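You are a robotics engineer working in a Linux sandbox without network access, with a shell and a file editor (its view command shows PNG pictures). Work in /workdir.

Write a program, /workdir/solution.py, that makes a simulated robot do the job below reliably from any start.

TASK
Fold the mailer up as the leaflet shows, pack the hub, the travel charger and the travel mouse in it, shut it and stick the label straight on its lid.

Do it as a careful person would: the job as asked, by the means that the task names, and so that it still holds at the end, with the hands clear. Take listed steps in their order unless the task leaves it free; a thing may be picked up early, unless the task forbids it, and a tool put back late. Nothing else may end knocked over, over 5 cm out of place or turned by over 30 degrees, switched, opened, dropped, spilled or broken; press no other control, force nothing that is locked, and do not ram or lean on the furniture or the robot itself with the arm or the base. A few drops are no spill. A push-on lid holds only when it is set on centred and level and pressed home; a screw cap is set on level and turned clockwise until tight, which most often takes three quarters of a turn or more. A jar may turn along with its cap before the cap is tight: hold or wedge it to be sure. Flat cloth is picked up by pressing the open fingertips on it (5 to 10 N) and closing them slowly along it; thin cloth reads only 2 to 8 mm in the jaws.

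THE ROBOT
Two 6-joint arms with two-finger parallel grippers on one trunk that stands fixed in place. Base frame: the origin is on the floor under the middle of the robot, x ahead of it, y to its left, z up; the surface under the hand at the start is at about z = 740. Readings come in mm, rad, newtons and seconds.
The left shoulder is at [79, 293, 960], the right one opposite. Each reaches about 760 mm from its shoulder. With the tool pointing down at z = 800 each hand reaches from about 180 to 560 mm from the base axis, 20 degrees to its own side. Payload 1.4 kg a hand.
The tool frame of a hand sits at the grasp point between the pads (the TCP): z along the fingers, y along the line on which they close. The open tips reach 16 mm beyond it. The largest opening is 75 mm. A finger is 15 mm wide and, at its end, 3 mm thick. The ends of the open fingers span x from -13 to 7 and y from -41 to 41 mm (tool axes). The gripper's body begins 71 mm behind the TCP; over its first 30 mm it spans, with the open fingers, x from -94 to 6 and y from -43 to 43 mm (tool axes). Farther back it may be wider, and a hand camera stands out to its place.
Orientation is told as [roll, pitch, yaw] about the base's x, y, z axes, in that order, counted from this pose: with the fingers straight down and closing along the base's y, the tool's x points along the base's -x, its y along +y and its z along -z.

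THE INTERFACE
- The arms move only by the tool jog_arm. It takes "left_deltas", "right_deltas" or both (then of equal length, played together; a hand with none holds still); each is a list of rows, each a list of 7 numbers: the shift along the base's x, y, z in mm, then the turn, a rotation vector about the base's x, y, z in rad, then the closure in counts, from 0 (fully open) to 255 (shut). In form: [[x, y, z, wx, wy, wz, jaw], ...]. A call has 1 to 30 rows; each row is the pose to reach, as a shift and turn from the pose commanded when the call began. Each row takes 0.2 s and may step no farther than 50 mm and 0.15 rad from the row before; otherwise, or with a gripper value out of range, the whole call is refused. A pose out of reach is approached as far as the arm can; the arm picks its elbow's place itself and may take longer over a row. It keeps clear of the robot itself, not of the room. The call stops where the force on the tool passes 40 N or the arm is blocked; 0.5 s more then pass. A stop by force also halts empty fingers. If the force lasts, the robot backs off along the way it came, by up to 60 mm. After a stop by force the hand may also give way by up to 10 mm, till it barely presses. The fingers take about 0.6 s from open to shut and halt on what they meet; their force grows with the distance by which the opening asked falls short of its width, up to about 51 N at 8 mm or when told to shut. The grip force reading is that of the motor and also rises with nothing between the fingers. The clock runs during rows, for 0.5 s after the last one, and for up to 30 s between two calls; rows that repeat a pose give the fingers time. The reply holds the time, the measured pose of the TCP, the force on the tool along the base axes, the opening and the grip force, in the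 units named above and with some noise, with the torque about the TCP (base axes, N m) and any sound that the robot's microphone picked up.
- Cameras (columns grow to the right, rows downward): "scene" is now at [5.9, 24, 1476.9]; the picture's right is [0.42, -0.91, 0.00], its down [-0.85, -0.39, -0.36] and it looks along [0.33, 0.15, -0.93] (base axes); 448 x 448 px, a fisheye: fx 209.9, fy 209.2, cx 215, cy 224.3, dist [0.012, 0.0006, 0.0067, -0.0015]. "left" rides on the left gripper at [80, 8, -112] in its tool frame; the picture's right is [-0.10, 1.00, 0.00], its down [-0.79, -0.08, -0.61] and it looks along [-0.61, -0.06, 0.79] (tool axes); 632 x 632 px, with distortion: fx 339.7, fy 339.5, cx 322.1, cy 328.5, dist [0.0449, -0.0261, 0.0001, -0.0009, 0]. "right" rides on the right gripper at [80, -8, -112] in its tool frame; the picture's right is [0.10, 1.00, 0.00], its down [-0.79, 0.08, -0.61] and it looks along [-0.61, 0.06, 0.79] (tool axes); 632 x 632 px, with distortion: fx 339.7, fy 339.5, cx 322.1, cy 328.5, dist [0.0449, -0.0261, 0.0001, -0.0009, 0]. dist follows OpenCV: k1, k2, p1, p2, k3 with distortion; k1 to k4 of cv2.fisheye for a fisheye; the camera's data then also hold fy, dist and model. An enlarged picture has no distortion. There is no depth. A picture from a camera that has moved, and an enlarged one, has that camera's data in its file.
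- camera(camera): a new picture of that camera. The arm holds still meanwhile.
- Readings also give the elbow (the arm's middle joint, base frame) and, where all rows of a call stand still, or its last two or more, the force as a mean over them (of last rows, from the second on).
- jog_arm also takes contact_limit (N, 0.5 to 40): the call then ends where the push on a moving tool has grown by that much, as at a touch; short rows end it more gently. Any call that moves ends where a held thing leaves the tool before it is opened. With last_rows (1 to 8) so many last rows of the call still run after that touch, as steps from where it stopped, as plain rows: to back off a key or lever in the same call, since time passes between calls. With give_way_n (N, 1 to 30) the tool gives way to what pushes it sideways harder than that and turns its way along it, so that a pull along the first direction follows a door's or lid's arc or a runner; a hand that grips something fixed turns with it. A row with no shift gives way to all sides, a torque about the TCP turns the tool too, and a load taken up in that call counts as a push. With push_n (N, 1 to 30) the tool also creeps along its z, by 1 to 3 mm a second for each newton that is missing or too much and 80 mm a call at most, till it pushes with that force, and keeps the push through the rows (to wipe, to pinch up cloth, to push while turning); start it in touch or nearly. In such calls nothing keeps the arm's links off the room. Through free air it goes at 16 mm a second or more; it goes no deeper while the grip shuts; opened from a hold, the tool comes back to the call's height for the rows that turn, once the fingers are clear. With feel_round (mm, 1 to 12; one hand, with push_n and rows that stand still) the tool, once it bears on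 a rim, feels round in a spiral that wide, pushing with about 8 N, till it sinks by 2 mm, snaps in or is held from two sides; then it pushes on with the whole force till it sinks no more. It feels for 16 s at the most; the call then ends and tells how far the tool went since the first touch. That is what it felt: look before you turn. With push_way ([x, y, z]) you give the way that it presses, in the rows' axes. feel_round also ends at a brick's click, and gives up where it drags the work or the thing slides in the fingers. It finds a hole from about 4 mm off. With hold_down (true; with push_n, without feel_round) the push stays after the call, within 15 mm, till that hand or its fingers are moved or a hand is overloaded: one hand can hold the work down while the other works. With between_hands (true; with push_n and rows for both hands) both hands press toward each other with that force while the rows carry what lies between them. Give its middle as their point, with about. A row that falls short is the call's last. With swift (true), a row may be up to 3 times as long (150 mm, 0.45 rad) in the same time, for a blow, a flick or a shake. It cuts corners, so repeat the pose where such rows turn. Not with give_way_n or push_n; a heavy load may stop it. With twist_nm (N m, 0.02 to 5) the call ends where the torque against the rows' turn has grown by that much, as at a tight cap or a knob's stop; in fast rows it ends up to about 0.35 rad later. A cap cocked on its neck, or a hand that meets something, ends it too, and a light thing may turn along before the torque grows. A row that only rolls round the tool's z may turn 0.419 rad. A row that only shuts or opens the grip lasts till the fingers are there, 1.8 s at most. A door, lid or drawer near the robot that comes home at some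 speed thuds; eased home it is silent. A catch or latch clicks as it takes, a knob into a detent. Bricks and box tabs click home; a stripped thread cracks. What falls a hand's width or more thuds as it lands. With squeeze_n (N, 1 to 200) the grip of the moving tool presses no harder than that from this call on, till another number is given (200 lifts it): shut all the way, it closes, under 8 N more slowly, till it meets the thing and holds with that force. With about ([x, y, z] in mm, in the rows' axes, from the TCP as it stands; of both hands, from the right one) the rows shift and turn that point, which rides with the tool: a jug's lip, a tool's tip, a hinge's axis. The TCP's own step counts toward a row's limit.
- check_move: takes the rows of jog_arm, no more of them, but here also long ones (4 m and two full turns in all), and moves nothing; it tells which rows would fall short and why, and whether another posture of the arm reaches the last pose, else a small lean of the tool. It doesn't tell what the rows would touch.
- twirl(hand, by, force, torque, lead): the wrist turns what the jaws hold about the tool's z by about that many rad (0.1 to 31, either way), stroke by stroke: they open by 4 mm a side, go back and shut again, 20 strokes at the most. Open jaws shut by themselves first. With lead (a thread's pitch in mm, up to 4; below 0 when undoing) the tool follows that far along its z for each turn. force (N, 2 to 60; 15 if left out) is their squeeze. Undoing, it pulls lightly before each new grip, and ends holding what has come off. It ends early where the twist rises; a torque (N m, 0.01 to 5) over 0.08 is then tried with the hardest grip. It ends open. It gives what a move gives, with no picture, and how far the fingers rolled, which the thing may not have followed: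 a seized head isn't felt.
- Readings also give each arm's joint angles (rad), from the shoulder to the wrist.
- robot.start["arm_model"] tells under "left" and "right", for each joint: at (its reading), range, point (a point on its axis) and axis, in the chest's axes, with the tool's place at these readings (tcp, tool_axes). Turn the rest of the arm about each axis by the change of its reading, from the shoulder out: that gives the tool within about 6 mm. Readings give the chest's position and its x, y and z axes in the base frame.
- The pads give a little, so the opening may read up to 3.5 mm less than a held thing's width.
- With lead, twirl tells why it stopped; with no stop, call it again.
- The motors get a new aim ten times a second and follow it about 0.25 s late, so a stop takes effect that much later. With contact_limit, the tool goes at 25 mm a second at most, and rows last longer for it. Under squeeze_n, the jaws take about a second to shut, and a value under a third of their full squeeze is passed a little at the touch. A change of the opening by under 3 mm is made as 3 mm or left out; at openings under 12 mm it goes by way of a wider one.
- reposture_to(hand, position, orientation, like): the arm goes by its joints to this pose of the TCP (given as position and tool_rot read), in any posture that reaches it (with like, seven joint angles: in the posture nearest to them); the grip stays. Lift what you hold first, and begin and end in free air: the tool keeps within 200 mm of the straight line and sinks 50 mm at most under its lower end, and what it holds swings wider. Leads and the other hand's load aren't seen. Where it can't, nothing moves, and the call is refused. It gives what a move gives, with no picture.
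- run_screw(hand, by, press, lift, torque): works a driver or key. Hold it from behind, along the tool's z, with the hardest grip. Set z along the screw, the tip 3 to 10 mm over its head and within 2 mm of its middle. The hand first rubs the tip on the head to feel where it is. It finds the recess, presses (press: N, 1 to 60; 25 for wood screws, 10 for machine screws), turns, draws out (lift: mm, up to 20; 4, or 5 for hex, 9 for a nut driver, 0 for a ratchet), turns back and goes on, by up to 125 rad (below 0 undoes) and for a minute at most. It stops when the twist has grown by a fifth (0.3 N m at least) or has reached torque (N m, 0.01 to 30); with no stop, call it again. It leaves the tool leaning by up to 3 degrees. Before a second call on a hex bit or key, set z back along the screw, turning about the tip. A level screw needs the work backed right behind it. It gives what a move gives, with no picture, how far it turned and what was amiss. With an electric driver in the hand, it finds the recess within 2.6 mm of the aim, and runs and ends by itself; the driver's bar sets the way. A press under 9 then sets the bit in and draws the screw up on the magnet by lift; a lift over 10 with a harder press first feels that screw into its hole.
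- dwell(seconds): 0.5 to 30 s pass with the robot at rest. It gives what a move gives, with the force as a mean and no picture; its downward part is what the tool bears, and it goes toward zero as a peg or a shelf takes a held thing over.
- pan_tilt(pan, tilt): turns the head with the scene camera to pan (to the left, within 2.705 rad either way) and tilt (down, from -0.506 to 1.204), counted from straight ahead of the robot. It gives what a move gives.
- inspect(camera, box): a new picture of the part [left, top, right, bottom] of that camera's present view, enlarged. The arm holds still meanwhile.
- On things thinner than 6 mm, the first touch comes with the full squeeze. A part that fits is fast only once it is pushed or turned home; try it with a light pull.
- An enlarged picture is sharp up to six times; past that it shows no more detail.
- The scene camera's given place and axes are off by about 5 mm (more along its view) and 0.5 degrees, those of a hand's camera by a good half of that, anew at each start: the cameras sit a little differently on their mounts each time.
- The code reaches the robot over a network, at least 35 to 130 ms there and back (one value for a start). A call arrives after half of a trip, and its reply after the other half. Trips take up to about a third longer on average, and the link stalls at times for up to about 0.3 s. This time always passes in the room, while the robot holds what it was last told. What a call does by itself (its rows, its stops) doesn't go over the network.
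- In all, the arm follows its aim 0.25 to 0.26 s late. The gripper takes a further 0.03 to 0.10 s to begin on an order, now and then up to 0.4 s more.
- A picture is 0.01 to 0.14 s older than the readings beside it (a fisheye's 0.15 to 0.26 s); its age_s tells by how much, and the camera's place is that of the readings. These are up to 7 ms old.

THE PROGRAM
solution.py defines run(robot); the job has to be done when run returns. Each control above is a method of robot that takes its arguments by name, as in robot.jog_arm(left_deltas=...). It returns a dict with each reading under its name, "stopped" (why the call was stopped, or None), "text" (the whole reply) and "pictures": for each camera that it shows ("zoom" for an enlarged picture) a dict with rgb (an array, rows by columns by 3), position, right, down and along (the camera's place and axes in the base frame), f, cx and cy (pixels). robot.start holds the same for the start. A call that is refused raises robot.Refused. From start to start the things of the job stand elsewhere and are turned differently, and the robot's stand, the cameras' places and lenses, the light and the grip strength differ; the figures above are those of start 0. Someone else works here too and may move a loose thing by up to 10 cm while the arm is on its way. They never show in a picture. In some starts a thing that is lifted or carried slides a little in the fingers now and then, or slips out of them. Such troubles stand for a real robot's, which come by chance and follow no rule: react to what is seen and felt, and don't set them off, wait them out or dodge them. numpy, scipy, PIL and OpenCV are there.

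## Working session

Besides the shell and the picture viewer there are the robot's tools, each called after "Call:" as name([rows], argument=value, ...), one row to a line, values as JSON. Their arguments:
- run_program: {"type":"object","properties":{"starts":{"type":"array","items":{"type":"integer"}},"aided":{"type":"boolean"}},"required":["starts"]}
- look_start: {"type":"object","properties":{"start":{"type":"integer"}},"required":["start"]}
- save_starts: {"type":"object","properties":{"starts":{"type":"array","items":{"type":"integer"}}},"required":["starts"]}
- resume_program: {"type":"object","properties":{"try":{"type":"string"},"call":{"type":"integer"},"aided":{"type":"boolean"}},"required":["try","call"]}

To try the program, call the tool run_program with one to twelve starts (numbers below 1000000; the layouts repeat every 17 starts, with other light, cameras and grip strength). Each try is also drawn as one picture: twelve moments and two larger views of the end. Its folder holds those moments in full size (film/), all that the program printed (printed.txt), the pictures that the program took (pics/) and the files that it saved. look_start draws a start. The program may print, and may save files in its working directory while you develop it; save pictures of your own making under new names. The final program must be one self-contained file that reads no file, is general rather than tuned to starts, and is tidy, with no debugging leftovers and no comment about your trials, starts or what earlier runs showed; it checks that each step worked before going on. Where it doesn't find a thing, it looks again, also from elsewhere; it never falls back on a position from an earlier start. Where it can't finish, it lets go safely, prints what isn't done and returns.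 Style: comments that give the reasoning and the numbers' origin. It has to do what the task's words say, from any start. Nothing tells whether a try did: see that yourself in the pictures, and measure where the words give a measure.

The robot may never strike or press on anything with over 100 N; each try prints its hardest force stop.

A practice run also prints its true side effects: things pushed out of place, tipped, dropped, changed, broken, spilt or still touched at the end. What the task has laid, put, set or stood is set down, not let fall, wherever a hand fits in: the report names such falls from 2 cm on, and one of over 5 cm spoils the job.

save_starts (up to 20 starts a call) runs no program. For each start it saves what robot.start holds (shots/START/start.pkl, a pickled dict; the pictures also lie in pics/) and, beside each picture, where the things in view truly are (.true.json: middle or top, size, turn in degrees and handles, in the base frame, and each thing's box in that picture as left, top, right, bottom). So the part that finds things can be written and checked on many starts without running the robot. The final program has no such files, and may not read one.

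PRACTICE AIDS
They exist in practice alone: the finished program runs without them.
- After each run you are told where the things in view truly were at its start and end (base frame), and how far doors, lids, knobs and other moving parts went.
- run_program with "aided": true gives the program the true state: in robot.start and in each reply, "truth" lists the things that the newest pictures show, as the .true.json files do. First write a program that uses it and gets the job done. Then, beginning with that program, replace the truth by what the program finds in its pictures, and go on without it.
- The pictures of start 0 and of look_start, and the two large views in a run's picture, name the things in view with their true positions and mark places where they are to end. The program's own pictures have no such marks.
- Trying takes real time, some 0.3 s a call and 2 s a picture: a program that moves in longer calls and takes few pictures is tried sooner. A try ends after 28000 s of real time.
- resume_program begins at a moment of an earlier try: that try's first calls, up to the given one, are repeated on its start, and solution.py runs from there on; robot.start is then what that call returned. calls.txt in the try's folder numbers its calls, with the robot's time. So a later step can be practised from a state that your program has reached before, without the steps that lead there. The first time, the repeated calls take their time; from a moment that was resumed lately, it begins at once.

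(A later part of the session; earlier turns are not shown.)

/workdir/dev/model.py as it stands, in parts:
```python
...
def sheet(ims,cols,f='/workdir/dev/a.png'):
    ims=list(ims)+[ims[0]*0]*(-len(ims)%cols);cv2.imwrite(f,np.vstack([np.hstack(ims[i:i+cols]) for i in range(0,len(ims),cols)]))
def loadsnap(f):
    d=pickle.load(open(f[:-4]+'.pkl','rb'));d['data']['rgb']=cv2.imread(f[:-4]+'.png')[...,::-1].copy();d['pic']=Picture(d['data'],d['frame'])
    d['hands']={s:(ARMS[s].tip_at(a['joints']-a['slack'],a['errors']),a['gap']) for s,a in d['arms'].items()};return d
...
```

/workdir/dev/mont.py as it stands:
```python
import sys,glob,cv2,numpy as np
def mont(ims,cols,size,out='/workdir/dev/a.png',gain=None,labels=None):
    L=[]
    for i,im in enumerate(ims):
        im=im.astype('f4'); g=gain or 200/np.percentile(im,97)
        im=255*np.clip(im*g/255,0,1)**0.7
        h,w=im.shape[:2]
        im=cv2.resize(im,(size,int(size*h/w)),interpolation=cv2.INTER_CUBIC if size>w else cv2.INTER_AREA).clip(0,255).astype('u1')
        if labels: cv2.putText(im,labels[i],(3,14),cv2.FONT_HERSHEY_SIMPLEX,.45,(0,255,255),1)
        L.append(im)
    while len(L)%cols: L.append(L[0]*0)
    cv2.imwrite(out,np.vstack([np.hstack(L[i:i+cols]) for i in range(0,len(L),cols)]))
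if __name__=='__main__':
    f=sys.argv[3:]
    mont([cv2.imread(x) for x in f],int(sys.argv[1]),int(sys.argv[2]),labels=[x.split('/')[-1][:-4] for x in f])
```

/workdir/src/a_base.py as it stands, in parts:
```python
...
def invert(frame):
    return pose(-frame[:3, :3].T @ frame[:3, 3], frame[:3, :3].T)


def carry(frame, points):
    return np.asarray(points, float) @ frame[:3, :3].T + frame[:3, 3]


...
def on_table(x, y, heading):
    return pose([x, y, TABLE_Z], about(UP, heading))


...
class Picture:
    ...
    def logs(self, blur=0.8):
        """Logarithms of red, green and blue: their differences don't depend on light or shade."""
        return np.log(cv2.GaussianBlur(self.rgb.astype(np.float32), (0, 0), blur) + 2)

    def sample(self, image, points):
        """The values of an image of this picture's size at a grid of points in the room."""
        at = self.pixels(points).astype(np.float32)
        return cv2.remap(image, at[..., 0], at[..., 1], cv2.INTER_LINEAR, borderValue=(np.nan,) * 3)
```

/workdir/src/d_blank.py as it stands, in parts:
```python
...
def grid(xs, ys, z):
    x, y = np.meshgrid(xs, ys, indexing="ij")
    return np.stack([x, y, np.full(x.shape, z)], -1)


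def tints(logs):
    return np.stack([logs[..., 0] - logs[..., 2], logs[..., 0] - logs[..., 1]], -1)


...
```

Call:
run_program(starts=[34,36,37,39,40,42], aided=true)

```text
start 34: the program ran to its end; ended at 111 s after 72 calls; force stops 0; side effects: none; picture: runs/075_start34/film.png
truly, at the start (base frame, mm): mailer middle [472.0, 66.0, 741.0], turned 54.0 degrees; hub middle [414.0, 405.0, 748.0], turned -14.0 degrees; mailer inside top [469.0, 69.0, 743.0], turned 54.0 degrees; travel charger middle [306.0, -187.0, 751.0], turned -113.0 degrees; travel mouse middle [601.0, 321.0, 752.0], turned -124.0 degrees; label middle [531.0, -356.0, 815.0], turned -105.0 degrees; mailer lid middle [336.0, 165.0, 741.0], turned to -0.0 degrees (shut 90.0, open 0.0); mailer tuck flap middle [272.0, 212.0, 741.0], turned to -0.0 degrees (shut 90.0, open 0.0); mailer right lid wing middle [402.0, 257.0, 741.0], turned to 0.0 degrees (shut 90.0, open 0.0); mailer back wall middle [404.0, 116.0, 741.0], turned to -0.0 degrees (shut 90.0, open 0.0); mailer right back ear middle [478.0, 217.0, 741.0], turned to 0.0 degrees (shut 90.0, open 0.0); mailer left lid wing middle [269.0, 75.0, 741.0], turned to 0.0 degrees (shut 90.0, open 0.0); mailer left back ear middle [331.0, 15.0, 741.0], turned to 0.0 degrees (shut 90.0, open 0.0); orange clip caddy middle [290.0, 400.0, 759.0], turned -84.0 degrees; mailer right outer wall middle [550.0, 173.0, 741.0], turned to -0.0 degrees (shut 90.0, open 0.0); mailer right wall top middle [569.0, 199.0, 741.0], turned to 0.0 degrees (shut 90.0, open 0.0)
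truly, at the end (base frame, mm): mailer middle [472.0, 66.0, 741.0], turned 54.0 degrees; hub middle [414.0, 405.0, 748.0], turned -14.0 degrees; mailer inside top [469.0, 69.0, 743.0], turned 54.0 degrees; travel charger middle [306.0, -187.0, 751.0], turned -113.0 degrees; travel mouse middle [601.0, 321.0, 752.0], turned -124.0 degrees; label middle [531.0, -356.0, 815.0], turned -105.0 degrees; orange clip caddy middle [290.0, 400.0, 759.0], turned -84.0 degrees; mailer tuck flap middle [272.0, 212.0, 741.0], turned to -0.0 degrees (shut 90.0, open 0.0); mailer right lid wing middle [402.0, 257.0, 741.0], turned to 0.0 degrees (shut 90.0, open 0.0); mailer lid middle [336.0, 165.0, 741.0], turned to -0.0 degrees (shut 90.0, open 0.0); label feeder middle [567.0, -366.0, 777.0], turned -105.0 degrees; mailer right back ear middle [478.0, 217.0, 741.0], turned to 0.0 degrees (shut 90.0, open 0.0); mailer left inner wall middle [358.0, -91.0, 741.0], turned to 0.0 degrees (shut 90.0, open 0.0)
truly, parts that move: mailer lid turns from 90 (shut) to 0 (open) degrees: -0 at the start, -0 to -0 on the way, -0 at the end; mailer tuck flap turns from 90 (shut) to 0 (open) degrees: -0 at the start, -0 to -0 on the way, -0 at the end; mailer right lid wing turns from 90 (shut) to 0 (open) degrees: 0 at the start, 0 to 0 on the way, 0 at the end; mailer back wall turns from 90 (shut) to 0 (open) degrees: -0 at the start, -0 to -0 on the way, -0 at the end; mailer right back ear turns from 90 (shut) to 0 (open) degrees: 0 at the start, 0 to 0 on the way, 0 at the end; mailer left lid wing turns from 90 (shut) to 0 (open) degrees: 0 at the start, 0 to 0 on the way, 0 at the end; mailer left back ear turns from 90 (shut) to 0 (open) degrees: 0 at the start, 0 to 0 on the way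, 0 at the end; mailer right outer wall turns from 90 (shut) to 0 (open) degrees: -0 at the start, -0 to -0 on the way, -0 at the end

start 36: the program ran to its end; ended at 112 s after 72 calls; force stops 0; side effects: none; picture: runs/075_start36/film.png
truly, at the start (base frame, mm): mailer middle [435.0, 22.0, 741.0], turned 164.0 degrees; hub middle [351.0, 223.0, 748.0], turned -82.0 degrees; mailer inside top [434.0, 18.0, 743.0], turned 164.0 degrees; travel charger middle [322.0, -296.0, 751.0], turned -152.0 degrees; travel mouse middle [535.0, 248.0, 752.0], turned -135.0 degrees; label middle [488.0, -443.0, 815.0], turned -71.0 degrees; mailer right lid wing middle [280.0, -111.0, 741.0], turned to 0.0 degrees (shut 90.0, open 0.0); mailer lid middle [389.0, -141.0, 741.0], turned to -0.0 degrees (shut 90.0, open 0.0); mailer right inner wall middle [247.0, 74.0, 741.0], turned to 0.0 degrees (shut 90.0, open 0.0); mailer right wall top middle [277.0, 66.0, 741.0], turned to 0.0 degrees (shut 90.0, open 0.0); mailer tuck flap middle [367.0, -217.0, 741.0], turned to -0.0 degrees (shut 90.0, open 0.0); mailer right outer wall middle [308.0, 57.0, 741.0], turned to -0.0 degrees (shut 90.0, open 0.0); mailer right back ear middle [292.0, -25.0, 741.0], turned to 0.0 degrees (shut 90.0, open 0.0); mailer right front ear middle [337.0, 136.0, 741.0], turned to -0.0 degrees (shut 90.0, open 0.0); mailer back wall middle [412.0, -60.0, 741.0], turned to -0.0 degrees (shut 90.0, open 0.0); mailer left lid wing middle [497.0, -172.0, 741.0], turned to 0.0 degrees (shut 90.0, open 0.0)
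truly, at the end (base frame, mm): mailer middle [435.0, 22.0, 741.0], turned 164.0 degrees; hub middle [351.0, 223.0, 748.0], turned -82.0 degrees; mailer inside top [434.0, 18.0, 743.0], turned 164.0 degrees; travel charger middle [322.0, -296.0, 751.0], turned -152.0 degrees; travel mouse middle [535.0, 248.0, 752.0], turned -135.0 degrees; label middle [488.0, -443.0, 815.0], turned -71.0 degrees; orange clip caddy middle [290.0, 350.0, 759.0], turned -84.0 degrees; mailer tuck flap middle [367.0, -217.0, 741.0], turned to -0.0 degrees (shut 90.0, open 0.0); label feeder middle [524.0, -431.0, 777.0], turned -71.0 degrees; mailer right front ear middle [337.0, 136.0, 741.0], turned to -0.0 degrees (shut 90.0, open 0.0); mailer right lid wing middle [280.0, -111.0, 741.0], turned to 0.0 degrees (shut 90.0, open 0.0); mailer lid middle [389.0, -141.0, 741.0], turned to -0.0 degrees (shut 90.0, open 0.0)
truly, parts that move: mailer right lid wing turns from 90 (shut) to 0 (open) degrees: 0 at the start, 0 to 0 on the way, 0 at the end; mailer lid turns from 90 (shut) to 0 (open) degrees: -0 at the start, -0 to -0 on the way, -0 at the end; mailer right inner wall turns from 90 (shut) to 0 (open) degrees: 0 at the start, 0 to 0 on the way, 0 at the end; mailer right wall top turns from 90 (shut) to 0 (open) degrees: 0 at the start, 0 to 0 on the way, 0 at the end; mailer tuck flap turns from 90 (shut) to 0 (open) degrees: -0 at the start, -0 to -0 on the way, -0 at the end; mailer right outer wall turns from 90 (shut) to 0 (open) degrees: -0 at the start, -0 to -0 on the way, -0 at the end; mailer right back ear turns from 90 (shut) to 0 (open) degrees: 0 at the start, 0 to 0 on the way, 0 at the end; mailer right front ear turns from 90 (shut) to 0 (open) degrees: -0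 at the start, -0 to -0 on the way, -0 at the end

start 37: the program ran to its end; ended at 116 s after 72 calls; force stops 0; side effects: none; picture: runs/075_start37/film.png
truly, at the start (base frame, mm): mailer middle [315.0, -21.0, 741.0], turned -85.0 degrees; hub middle [334.0, 278.0, 748.0], turned 172.0 degrees; mailer inside top [319.0, -21.0, 743.0], turned -85.0 degrees; travel charger middle [288.0, -392.0, 751.0], turned -67.0 degrees; travel mouse middle [526.0, 177.0, 752.0], turned -99.0 degrees; label middle [393.0, -411.0, 815.0], turned -112.0 degrees; mailer left outer wall middle [303.0, 110.0, 741.0], turned to -0.0 degrees (shut 90.0, open 0.0); mailer right inner wall middle [332.0, -215.0, 741.0], turned to 0.0 degrees (shut 90.0, open 0.0); mailer right wall top middle [329.0, -184.0, 741.0], turned to 0.0 degrees (shut 90.0, open 0.0); mailer left wall top middle [300.0, 142.0, 741.0], turned to 0.0 degrees (shut 90.0, open 0.0); mailer right outer wall middle [327.0, -153.0, 741.0], turned to -0.0 degrees (shut 90.0, open 0.0); mailer left inner wall middle [297.0, 173.0, 741.0], turned to 0.0 degrees (shut 90.0, open 0.0); mailer left back ear middle [387.0, 111.0, 741.0], turned to 0.0 degrees (shut 90.0, open 0.0); mailer left front ear middle [220.0, 96.0, 741.0], turned to -0.0 degrees (shut 90.0, open 0.0); mailer right front ear middle [243.0, -153.0, 741.0], turned to -0.0 degrees (shut 90.0, open 0.0); mailer right back ear middle [409.0, -138.0, 741.0], turned to 0.0 degrees (shut 90.0, open 0.0)
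truly, at the end (base frame, mm): mailer middle [315.0, -21.0, 741.0], turned -85.0 degrees; hub middle [334.0, 278.0, 748.0], turned 172.0 degrees; mailer inside top [319.0, -21.0, 743.0], turned -85.0 degrees; travel charger middle [288.0, -392.0, 751.0], turned -67.0 degrees; travel mouse middle [526.0, 177.0, 752.0], turned -99.0 degrees; label middle [393.0, -411.0, 815.0], turned -112.0 degrees; orange clip caddy middle [290.0, 350.0, 759.0], turned -84.0 degrees; label feeder middle [428.0, -425.0, 777.0], turned -112.0 degrees; mailer right inner wall middle [332.0, -215.0, 741.0], turned to 0.0 degrees (shut 90.0, open 0.0); mailer left inner wall middle [297.0, 173.0, 741.0], turned to 0.0 degrees (shut 90.0, open 0.0); mailer right wall top middle [329.0, -184.0, 741.0], turned to 0.0 degrees (shut 90.0, open 0.0); mailer right front ear middle [243.0, -153.0, 741.0], turned to -0.0 degrees (shut 90.0, open 0.0); mailer left wall top middle [300.0, 142.0, 741.0], turned to 0.0 degrees (shut 90.0, open 0.0); mailer right outer wall middle [327.0, -153.0, 741.0], turned to -0.0 degrees (shut 90.0, open 0.0); mailer left outer wall middle [303.0, 110.0, 741.0], turned to -0.0 degrees (shut 90.0, open 0.0); mailer left front ear middle [220.0, 96.0, 741.0], turned to -0.0 degrees (shut 90.0, open 0.0)
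truly, parts that move: mailer left outer wall turns from 90 (shut) to 0 (open) degrees: -0 at the start, -0 to -0 on the way, -0 at the end; mailer right inner wall turns from 90 (shut) to 0 (open) degrees: 0 at the start, 0 to 0 on the way, 0 at the end; mailer right wall top turns from 90 (shut) to 0 (open) degrees: 0 at the start, 0 to 0 on the way, 0 at the end; mailer left wall top turns from 90 (shut) to 0 (open) degrees: 0 at the start, 0 to 0 on the way, 0 at the end; mailer right outer wall turns from 90 (shut) to 0 (open) degrees: -0 at the start, -0 to -0 on the way, -0 at the end; mailer left inner wall turns from 90 (shut) to 0 (open) degrees: 0 at the start, 0 to 0 on the way, 0 at the end; mailer left back ear turns from 90 (shut) to 0 (open) degrees: 0 at the start, 0 to 0 on the way, 0 at the end; mailer left front ear turns from 90 (shut) to 0 (open) degrees: -0 at the start, -0 to -0 on the way, -0 at the end

start 39: the program ran to its end; ended at 112 s after 72 calls; force stops 0; side effects: none; picture: runs/075_start39/film.png
truly, at the start (base frame, mm): mailer middle [480.0, 81.0, 741.0], turned 146.0 degrees; hub middle [422.0, 401.0, 748.0], turned 172.0 degrees; mailer inside top [477.0, 77.0, 743.0], turned 146.0 degrees; travel charger middle [316.0, -321.0, 751.0], turned -165.0 degrees; travel mouse middle [503.0, 289.0, 752.0], turned 77.0 degrees; label middle [515.0, -237.0, 815.0], turned -97.0 degrees; mailer right inner wall middle [317.0, 189.0, 741.0], turned to 0.0 degrees (shut 90.0, open 0.0); mailer right wall top middle [343.0, 172.0, 741.0], turned to 0.0 degrees (shut 90.0, open 0.0); mailer tuck flap middle [342.0, -126.0, 741.0], turned to -0.0 degrees (shut 90.0, open 0.0); mailer right outer wall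 middle [370.0, 154.0, 741.0], turned to -0.0 degrees (shut 90.0, open 0.0); mailer lid middle [386.0, -60.0, 741.0], turned to -0.0 degrees (shut 90.0, open 0.0); mailer right front ear middle [422.0, 220.0, 741.0], turned to -0.0 degrees (shut 90.0, open 0.0); mailer right lid wing middle [292.0, 2.0, 741.0], turned to 0.0 degrees (shut 90.0, open 0.0); mailer right back ear middle [329.0, 80.0, 741.0], turned to 0.0 degrees (shut 90.0, open 0.0); mailer back wall middle [432.0, 10.0, 741.0], turned to -0.0 degrees (shut 90.0, open 0.0); mailer left lid wing middle [480.0, -123.0, 741.0], turned to 0.0 degrees (shut 90.0, open 0.0)
truly, at the end (base frame, mm): mailer middle [480.0, 81.0, 741.0], turned 146.0 degrees; hub middle [422.0, 401.0, 748.0], turned 172.0 degrees; mailer inside top [477.0, 77.0, 743.0], turned 146.0 degrees; travel charger middle [316.0, -321.0, 751.0], turned -165.0 degrees; travel mouse middle [503.0, 289.0, 752.0], turned 77.0 degrees; label middle [515.0, -237.0, 815.0], turned -97.0 degrees; orange clip caddy middle [290.0, 400.0, 759.0], turned -84.0 degrees; mailer right inner wall middle [317.0, 189.0, 741.0], turned to 0.0 degrees (shut 90.0, open 0.0); mailer right front ear middle [422.0, 220.0, 741.0], turned to -0.0 degrees (shut 90.0, open 0.0); mailer right wall top middle [343.0, 172.0, 741.0], turned to 0.0 degrees (shut 90.0, open 0.0); mailer right outer wall middle [370.0, 154.0, 741.0], turned to -0.0 degrees (shut 90.0, open 0.0); mailer tuck flap middle [342.0, -126.0, 741.0], turned to -0.0 degrees (shut 90.0, open 0.0); label feeder middle [552.0, -242.0, 777.0], turned -97.0 degrees
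truly, parts that move: mailer right inner wall turns from 90 (shut) to 0 (open) degrees: 0 at the start, 0 to 0 on the way, 0 at the end; mailer right wall top turns from 90 (shut) to 0 (open) degrees: 0 at the start, 0 to 0 on the way, 0 at the end; mailer tuck flap turns from 90 (shut) to 0 (open) degrees: -0 at the start, -0 to -0 on the way, -0 at the end; mailer right outer wall turns from 90 (shut) to 0 (open) degrees: -0 at the start, -0 to -0 on the way, -0 at the end; mailer lid turns from 90 (shut) to 0 (open) degrees: -0 at the start, -0 to -0 on the way, -0 at the end; mailer right front ear turns from 90 (shut) to 0 (open) degrees: -0 at the start, -0 to -0 on the way, -0 at the end; mailer right lid wing turns from 90 (shut) to 0 (open) degrees: 0 at the start, 0 to 0 on the way, 0 at the end; mailer right back ear turns from 90 (shut) to 0 (open) degrees: 0 at the start, 0 to 0 on the way, 0 at the end

start 40: the program ran to its end; ended at 116 s after 72 calls; force stops 0; side effects: none; picture: runs/075_start40/film.png
truly, at the start (base frame, mm): mailer middle [457.0, -67.0, 741.0], turned -159.0 degrees; hub middle [565.0, 141.0, 748.0], turned -79.0 degrees; mailer inside top [459.0, -71.0, 743.0], turned -159.0 degrees; travel charger middle [391.0, -544.0, 751.0], turned 140.0 degrees; travel mouse middle [327.0, 118.0, 752.0], turned -66.0 degrees; label middle [643.0, -379.0, 815.0], turned -118.0 degrees; mailer right front ear middle [310.0, -35.0, 741.0], turned to -0.0 degrees (shut 90.0, open 0.0); mailer front wall middle [426.0, 12.0, 741.0], turned to 0.0 degrees (shut 90.0, open 0.0); mailer right outer wall middle [334.0, -115.0, 741.0], turned to -0.0 degrees (shut 90.0, open 0.0); mailer right inner wall middle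 [275.0, -138.0, 741.0], turned to 0.0 degrees (shut 90.0, open 0.0); mailer right wall top middle [304.0, -127.0, 741.0], turned to 0.0 degrees (shut 90.0, open 0.0); mailer right back ear middle [371.0, -190.0, 741.0], turned to 0.0 degrees (shut 90.0, open 0.0); orange clip caddy middle [340.0, 250.0, 759.0], turned -84.0 degrees; mailer right lid wing middle [414.0, -266.0, 741.0], turned to 0.0 degrees (shut 90.0, open 0.0); mailer back wall middle [488.0, -146.0, 741.0], turned to -0.0 degrees (shut 90.0, open 0.0); mailer left front ear middle [543.0, 56.0, 741.0], turned to -0.0 degrees (shut 90.0, open 0.0)
truly, at the end (base frame, mm): mailer middle [457.0, -67.0, 741.0], turned -159.0 degrees; hub middle [565.0, 141.0, 748.0], turned -79.0 degrees; mailer inside top [459.0, -71.0, 743.0], turned -159.0 degrees; travel charger middle [391.0, -544.0, 751.0], turned 140.0 degrees; travel mouse middle [327.0, 118.0, 752.0], turned -66.0 degrees; label middle [643.0, -379.0, 815.0], turned -118.0 degrees; orange clip caddy middle [340.0, 250.0, 759.0], turned -84.0 degrees; mailer right lid wing middle [414.0, -266.0, 741.0], turned to 0.0 degrees (shut 90.0, open 0.0); mailer right back ear middle [371.0, -190.0, 741.0], turned to 0.0 degrees (shut 90.0, open 0.0); mailer right inner wall middle [275.0, -138.0, 741.0], turned to 0.0 degrees (shut 90.0, open 0.0); mailer right wall top middle [304.0, -127.0, 741.0], turned to 0.0 degrees (shut 90.0, open 0.0); mailer right outer wall middle [334.0, -115.0, 741.0], turned to -0.0 degrees (shut 90.0, open 0.0); mailer tuck flap middle [548.0, -298.0, 741.0], turned to -0.0 degrees (shut 90.0, open 0.0); mailer lid middle [518.0, -224.0, 741.0], turned to -0.0 degrees (shut 90.0, open 0.0)
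truly, parts that move: mailer right front ear turns from 90 (shut) to 0 (open) degrees: -0 at the start, -0 to -0 on the way, -0 at the end; mailer front wall turns from 90 (shut) to 0 (open) degrees: 0 at the start, 0 to 0 on the way, 0 at the end; mailer right outer wall turns from 90 (shut) to 0 (open) degrees: -0 at the start, -0 to -0 on the way, -0 at the end; mailer right inner wall turns from 90 (shut) to 0 (open) degrees: 0 at the start, 0 to 0 on the way, 0 at the end; mailer right wall top turns from 90 (shut) to 0 (open) degrees: 0 at the start, 0 to 0 on the way, 0 at the end; mailer right back ear turns from 90 (shut) to 0 (open) degrees: 0 at the start, 0 to 0 on the way, 0 at the end; mailer right lid wing turns from 90 (shut) to 0 (open) degrees: 0 at the start, 0 to 0 on the way, 0 at the end; mailer back wall turns from 90 (shut) to 0 (open) degrees: -0 at the start, -0 to -0 on the way, -0 at the end

start 42: the program ran to its end; ended at 108 s after 72 calls; force stops 0; side effects: none; picture: runs/075_start42/film.png
truly, at the start (base frame, mm): mailer middle [412.0, -159.0, 741.0], turned 19.0 degrees; hub middle [399.0, 338.0, 748.0], turned -67.0 degrees; mailer inside top [410.0, -156.0, 743.0], turned 19.0 degrees; travel charger middle [299.0, -445.0, 751.0], turned -27.0 degrees; travel mouse middle [463.0, 470.0, 752.0], turned 97.0 degrees; label middle [388.0, -397.0, 815.0], turned -81.0 degrees; orange clip caddy middle [290.0, 350.0, 759.0], turned -84.0 degrees; mailer left front ear middle [321.0, -279.0, 741.0], turned to -0.0 degrees (shut 90.0, open 0.0); mailer front wall middle [439.0, -239.0, 741.0], turned to 0.0 degrees (shut 90.0, open 0.0); mailer left outer wall middle [287.0, -203.0, 741.0], turned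 to -0.0 degrees (shut 90.0, open 0.0); label feeder middle [425.0, -391.0, 777.0], turned -81.0 degrees; mailer left wall top middle [257.0, -213.0, 741.0], turned to 0.0 degrees (shut 90.0, open 0.0); mailer left inner wall middle [227.0, -223.0, 741.0], turned to 0.0 degrees (shut 90.0, open 0.0); mailer left back ear middle [266.0, -121.0, 741.0], turned to 0.0 degrees (shut 90.0, open 0.0); mailer back wall middle [384.0, -79.0, 741.0], turned to -0.0 degrees (shut 90.0, open 0.0); mailer right front ear middle [557.0, -198.0, 741.0], turned to -0.0 degrees (shut 90.0, open 0.0)
truly, at the end (base frame, mm): mailer middle [412.0, -159.0, 741.0], turned 19.0 degrees; hub middle [399.0, 338.0, 748.0], turned -67.0 degrees; mailer inside top [410.0, -156.0, 743.0], turned 19.0 degrees; travel charger middle [299.0, -445.0, 751.0], turned -27.0 degrees; travel mouse middle [463.0, 470.0, 752.0], turned 97.0 degrees; label middle [388.0, -397.0, 815.0], turned -81.0 degrees; orange clip caddy middle [290.0, 350.0, 759.0], turned -84.0 degrees; label feeder middle [425.0, -391.0, 777.0], turned -81.0 degrees; mailer left front ear middle [321.0, -279.0, 741.0], turned to -0.0 degrees (shut 90.0, open 0.0); mailer left inner wall middle [227.0, -223.0, 741.0], turned to 0.0 degrees (shut 90.0, open 0.0); mailer left wall top middle [257.0, -213.0, 741.0], turned to 0.0 degrees (shut 90.0, open 0.0); mailer left outer wall middle [287.0, -203.0, 741.0], turned to -0.0 degrees (shut 90.0, open 0.0); mailer front wall middle [439.0, -239.0, 741.0], turned to 0.0 degrees (shut 90.0, open 0.0); mailer left back ear middle [266.0, -121.0, 741.0], turned to 0.0 degrees (shut 90.0, open 0.0)
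truly, parts that move: mailer left front ear turns from 90 (shut) to 0 (open) degrees: -0 at the start, -0 to -0 on the way, -0 at the end; mailer front wall turns from 90 (shut) to 0 (open) degrees: 0 at the start, 0 to 0 on the way, 0 at the end; mailer left outer wall turns from 90 (shut) to 0 (open) degrees: -0 at the start, -0 to -0 on the way, -0 at the end; mailer left wall top turns from 90 (shut) to 0 (open) degrees: 0 at the start, 0 to 0 on the way, 0 at the end; mailer left inner wall turns from 90 (shut) to 0 (open) degrees: 0 at the start, 0 to 0 on the way, 0 at the end; mailer left back ear turns from 90 (shut) to 0 (open) degrees: 0 at the start, 0 to 0 on the way, 0 at the end; mailer back wall turns from 90 (shut) to 0 (open) degrees: -0 at the start, -0 to -0 on the way, -0 at the end; mailer right front ear turns from 90 (shut) to 0 (open) degrees: -0 at the start, -0 to -0 on the way, -0 at the end
```

```bash
cd /workdir; tail -n 20 runs/075*/log.txt; python3 dev/mont.py 3 520 runs/075*/snaps/*over.png
```

```text
==> runs/075_start34/log.txt <==
True [467.4  74.1 144.5] off [-4.6  8.1  0.5] ['hub', 'travel charger', 'travel mouse', 'label', 'orange clip caddy', 'label feeder']
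left 8 8 moved 0.1 [-1.4  0.1  0.1  0.2  0.  -0.3 -0.5 -0.  -1.   0.3 -0.8]
right 8 8 moved 0.1 [ 0.6  0.3 -0.5 -0.2 -0.4  0.5 -0.2 -0.2  0.9  0.1  0.3]
CHECKPOINT calibrated 075_start34 54
time 121.47002220153809 110.9

==> runs/075_start36/log.txt <==
True [ 431.    21.9 -105.8] off [-4.  -0.1  0.2] ['hub', 'travel charger', 'travel mouse', 'label', 'orange clip caddy', 'label feeder']
left 8 8 moved 0.2 [-0.3 -0.  -0.1  0.1 -0.5  0.6 -0.1 -0.  -0.2  0.7  0.6]
right 8 8 moved 0.1 [ 0.4  0.1 -0.4 -0.1 -0.8 -0.2 -0.1  0.3  0.6 -0.  -0.2]
CHECKPOINT calibrated 075_start36 54
time 122.76039505004883 111.9

==> runs/075_start37/log.txt <==
True [319.4 -17.1   5.3] off [4.4 3.9 0.3] ['hub', 'travel charger', 'travel mouse', 'label', 'orange clip caddy', 'label feeder']
left 8 7 moved 0.2 [ 0.6  0.4 -0.1  0.3 -0.7 -0.3 -0.6  0.9  0.  -0.4  0.6]
right 8 8 moved 0.1 [ 0.1  0.4 -0.2 -0.2 -0.8 -0.1  0.1  0.1 -0.3 -0.1 -0.8]
CHECKPOINT calibrated 075_start37 54
time 124.05586528778076 116.2

==> runs/075_start39/log.txt <==
True [ 481.5   77.8 -124.2] off [ 1.5 -3.2 -0.2] ['hub', 'travel charger', 'travel mouse', 'label', 'orange clip caddy', 'label feeder']
left 8 8 moved 0.1 [ 0.3  0.1 -0.3  0.2 -0.9  0.3  0.   0.3 -0.1 -0.2 -0.1]
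right 8 8 moved 0.0 [-0.5  0.1 -0.2 -0.1 -0.4 -0.5 -0.3 -0.  -0.4  0.1 -0.1]
CHECKPOINT calibrated 075_start39 54
time 124.76581764221191 111.9

==> runs/075_start40/log.txt <==
True [452.3 -71.8 -68.9] off [-4.7 -4.8  0.1] ['hub', 'travel charger', 'travel mouse', 'label', 'orange clip caddy']
left 8 8 moved 0.3 [-0.2 -0.4 -0.3  0.2 -0.7  0.1 -0.1  0.2 -0.1 -0.1 -0.9]
right 8 8 moved 0.1 [ 0.5  0.2 -0.6  0.1 -1.1  0.3  0.2  0.   0.9  1.  -0.1]
CHECKPOINT calibrated 075_start40 54
time 125.40536618232727 116.0

==> runs/075_start42/log.txt <==
True [ 413.7 -164.9  109.2] off [ 1.7 -5.9  0.2] ['hub', 'travel charger', 'travel mouse', 'label', 'orange clip caddy', 'label feeder']
left 8 7 moved 0.2 [ 0.3 -0.5 -0.4  0.2 -0.6  0.  -0.1 -0.1  0.2  0.  -1.3]
right 8 8 moved 0.1 [ 0.1 -0.4 -0.2 -0.3 -0.6 -0.9 -0.2  0.4 -0.2 -0.9 -0.6]
CHECKPOINT calibrated 075_start42 54
time 121.40678453445435 108.2
```

View /workdir/dev/a.png

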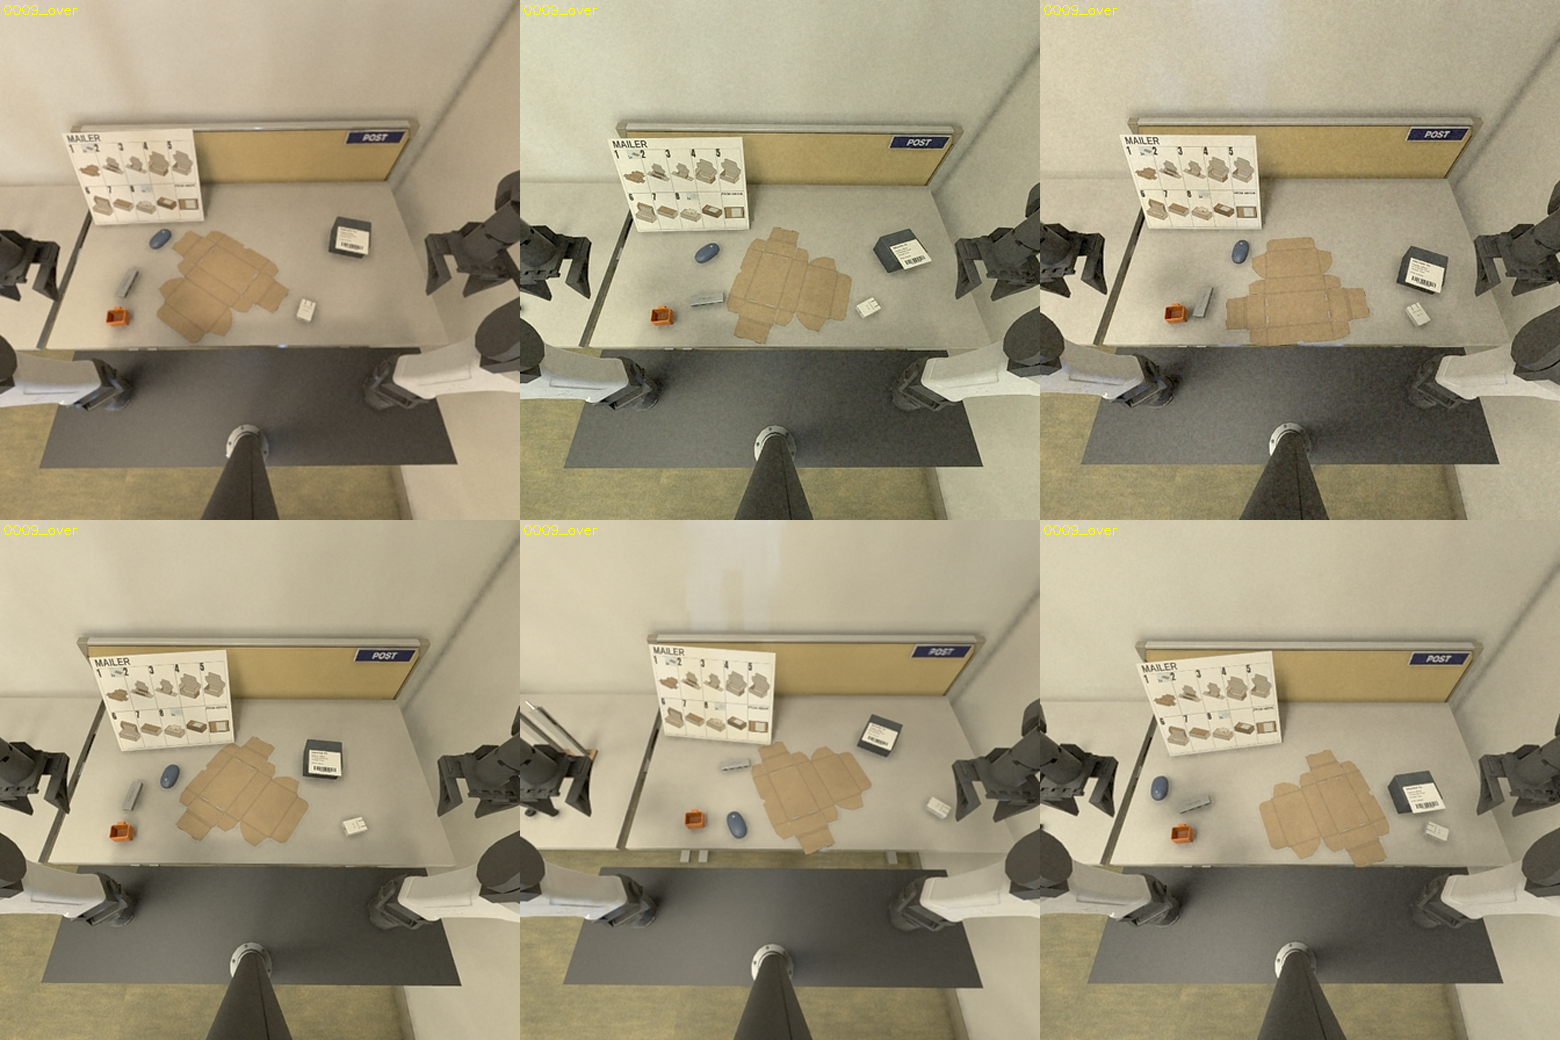

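```bash
cd /workdir && cat > dev/t17.py <<'E'
from model import *
out=[]
for r in sorted(glob.glob('/workdir/runs/075*'))[::1]:
    g=grid(np.arange(850,150,-2.),np.arange(700,-800,-2.),TABLE_Z);acc=np.zeros(g.shape);n=np.zeros(g.shape[:2])
    for f in sorted(glob.glob(r+'/snaps/*tile.png')):
        p=loadsnap(f)['pic'];s=p.sample(p.rgb.astype('f4'),g);m=np.isfinite(s[...,0]);acc[m]=s[m]
    im=(acc*200/np.percentile(acc,95)).clip(0,255).astype('u1')[...,::-1].copy()
    for x in range(200,900,100): cv2.putText(im,str(x),(2,(850-x)//2+4),0,.4,(0,255,255));im[(850-x)//2,30::6]=(0,0,255)
    for y in range(-700,700,100): im[::6,(700-y)//2]=(0,0,255) if y else (255,0,0)
    out.append(im)
sheet(out,2)
E
cd dev && python3 t17.py && cp a.png b.png && cd .. && python3 dev/mont.py 6 270 runs/075_start3[467]/snaps/00[5-7]*.png
```

```text
(no output)
```

View /workdir/dev/b.png

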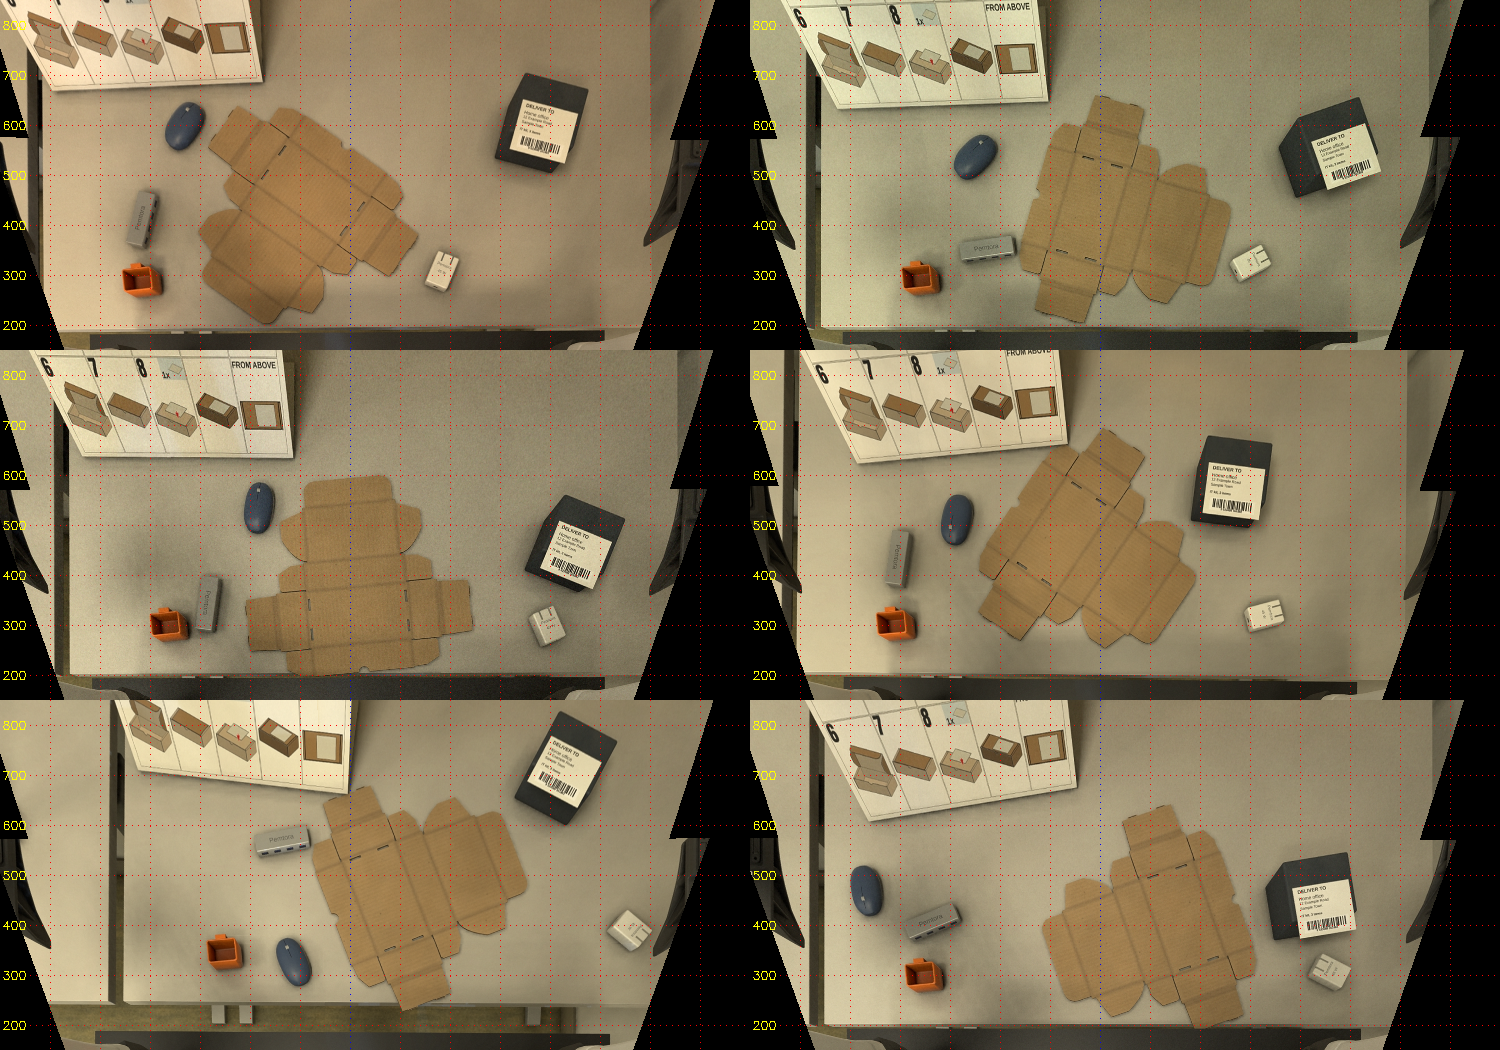

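View /workdir/dev/a.png

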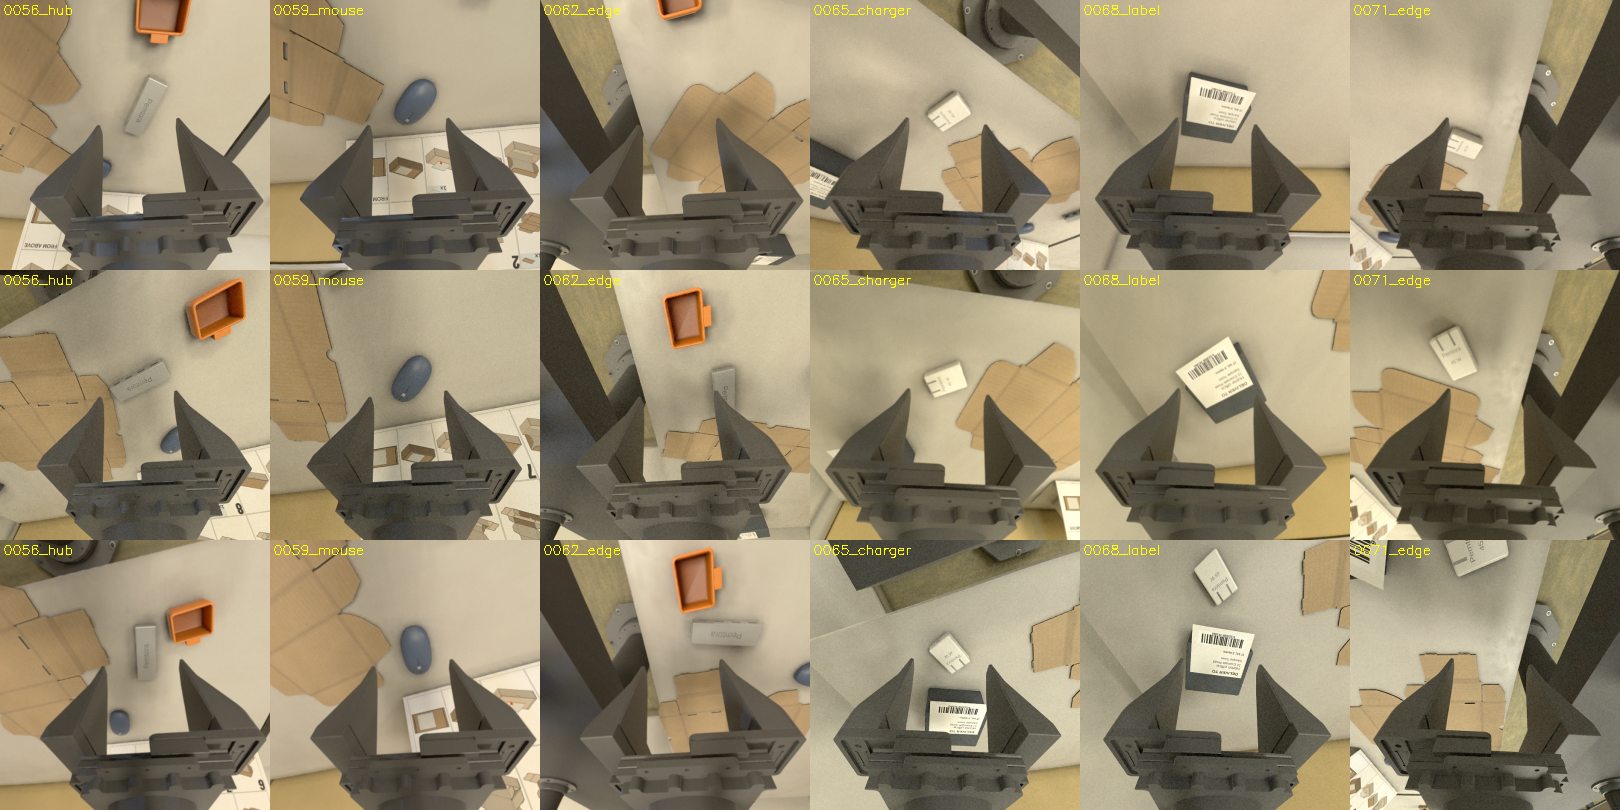

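```bash
cd /workdir
cat > dev/t18.py <<'E'
from model import *
out=[]
for r in sorted(glob.glob('/workdir/runs/075*')):
    j=None;S=[loadsnap(f) for f in sorted(glob.glob(r+'/snaps/*tile.png'))];T={t['name']:t for s in S for t in s['truth']}
    m=T['mailer'];M=on_table(*S[0]['place'])@invert(on_table(*m['centre'][:2],m['yaw']+90))
    def get(g): return np.nanmean([s['pic'].sample(s['pic'].logs(.6),g) for s in S],0)
    tab=np.nanmedian(get(grid(np.arange(300,600,5.),np.arange(-550,450,5.),740)).reshape(-1,3),0);o=''
    A=get(grid(np.arange(300,600,5.),np.arange(-550,450,5.),740)).reshape(-1,3);tt=np.nanpercentile(tints(A),35,axis=0)
    for n,h in [('hub',17),('travel charger',22),('travel mouse',10),('label',75),('orange clip caddy',38)]:
        t=T[n];F=M@on_table(*t['centre'][:2],t['yaw']);w=110 if n=='label' else 70
        im=get(carry(F,grid(np.linspace(w,-w,250),np.linspace(w,-w,250),h)));out.append((np.nan_to_num(np.exp(im-tab))*140).clip(0,255).astype('u1')[...,::-1])
        v=get(carry(F,grid(np.linspace(-.35,.35,20)*t['size'][0],np.linspace(-.35,.35,20)*t['size'][1],h))).reshape(-1,3)
        o+=f" {n[-5:]} {np.median(v[:,1])-tab[1]:.2f} %.2f %.2f"%tuple(np.median(tints(v),0)-tt)
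        if n=='label':
            v=get(carry(F,grid(np.linspace(-40,40,20),np.linspace(55,85,20),h))).reshape(-1,3);o+=f" feed {np.median(v[:,1])-tab[1]:.2f} %.2f %.2f"%tuple(np.median(tints(v),0)-tt)
    print(np.exp(tab),o)
sheet([out[5*i+k] for k in range(4) for i in range(6)],6)
E
cd dev && python3 -W ignore t18.py
```

```text
[108.5  87.5  67.2]  hub -0.02 -0.11 -0.04 arger 0.42 -0.05 -0.02 mouse -0.58 -0.51 -0.19 label 0.46 -0.04 -0.02 feed -0.88 -0.17 -0.08 caddy -0.98 2.16 0.75
[94.7 83.9 65.4]  hub 0.00 -0.09 -0.03 arger 0.44 -0.03 -0.01 mouse -0.61 -0.50 -0.19 label 0.44 -0.02 -0.01 feed -0.87 -0.18 -0.09 caddy -1.02 2.01 0.75
[94.7 81.9 66.1]  hub -0.04 -0.07 -0.03 arger 0.26 -0.03 -0.01 mouse -0.61 -0.52 -0.19 label 0.44 -0.03 -0.02 feed -0.89 -0.18 -0.08 caddy -0.99 1.99 0.76
[95.6 82.6 64.2]  hub -0.05 -0.07 -0.03 arger 0.45 -0.04 -0.02 mouse -0.64 -0.49 -0.18 label 0.47 -0.03 -0.02 feed -0.86 -0.18 -0.08 caddy -0.96 2.18 0.76
[113.6 103.   82.2]  hub 0.01 -0.07 -0.03 arger 0.22 -0.03 -0.01 mouse -0.59 -0.49 -0.18 label 0.36 -0.03 -0.02 feed -0.96 -0.17 -0.08 caddy -1.11 1.96 0.72
[131.6 113.1  90.5]  hub -0.13 -0.06 -0.03 arger 0.25 -0.03 -0.02 mouse -0.62 -0.48 -0.18 label 0.45 -0.06 -0.02 feed -0.81 -0.19 -0.08 caddy -0.98 2.03 0.70
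```

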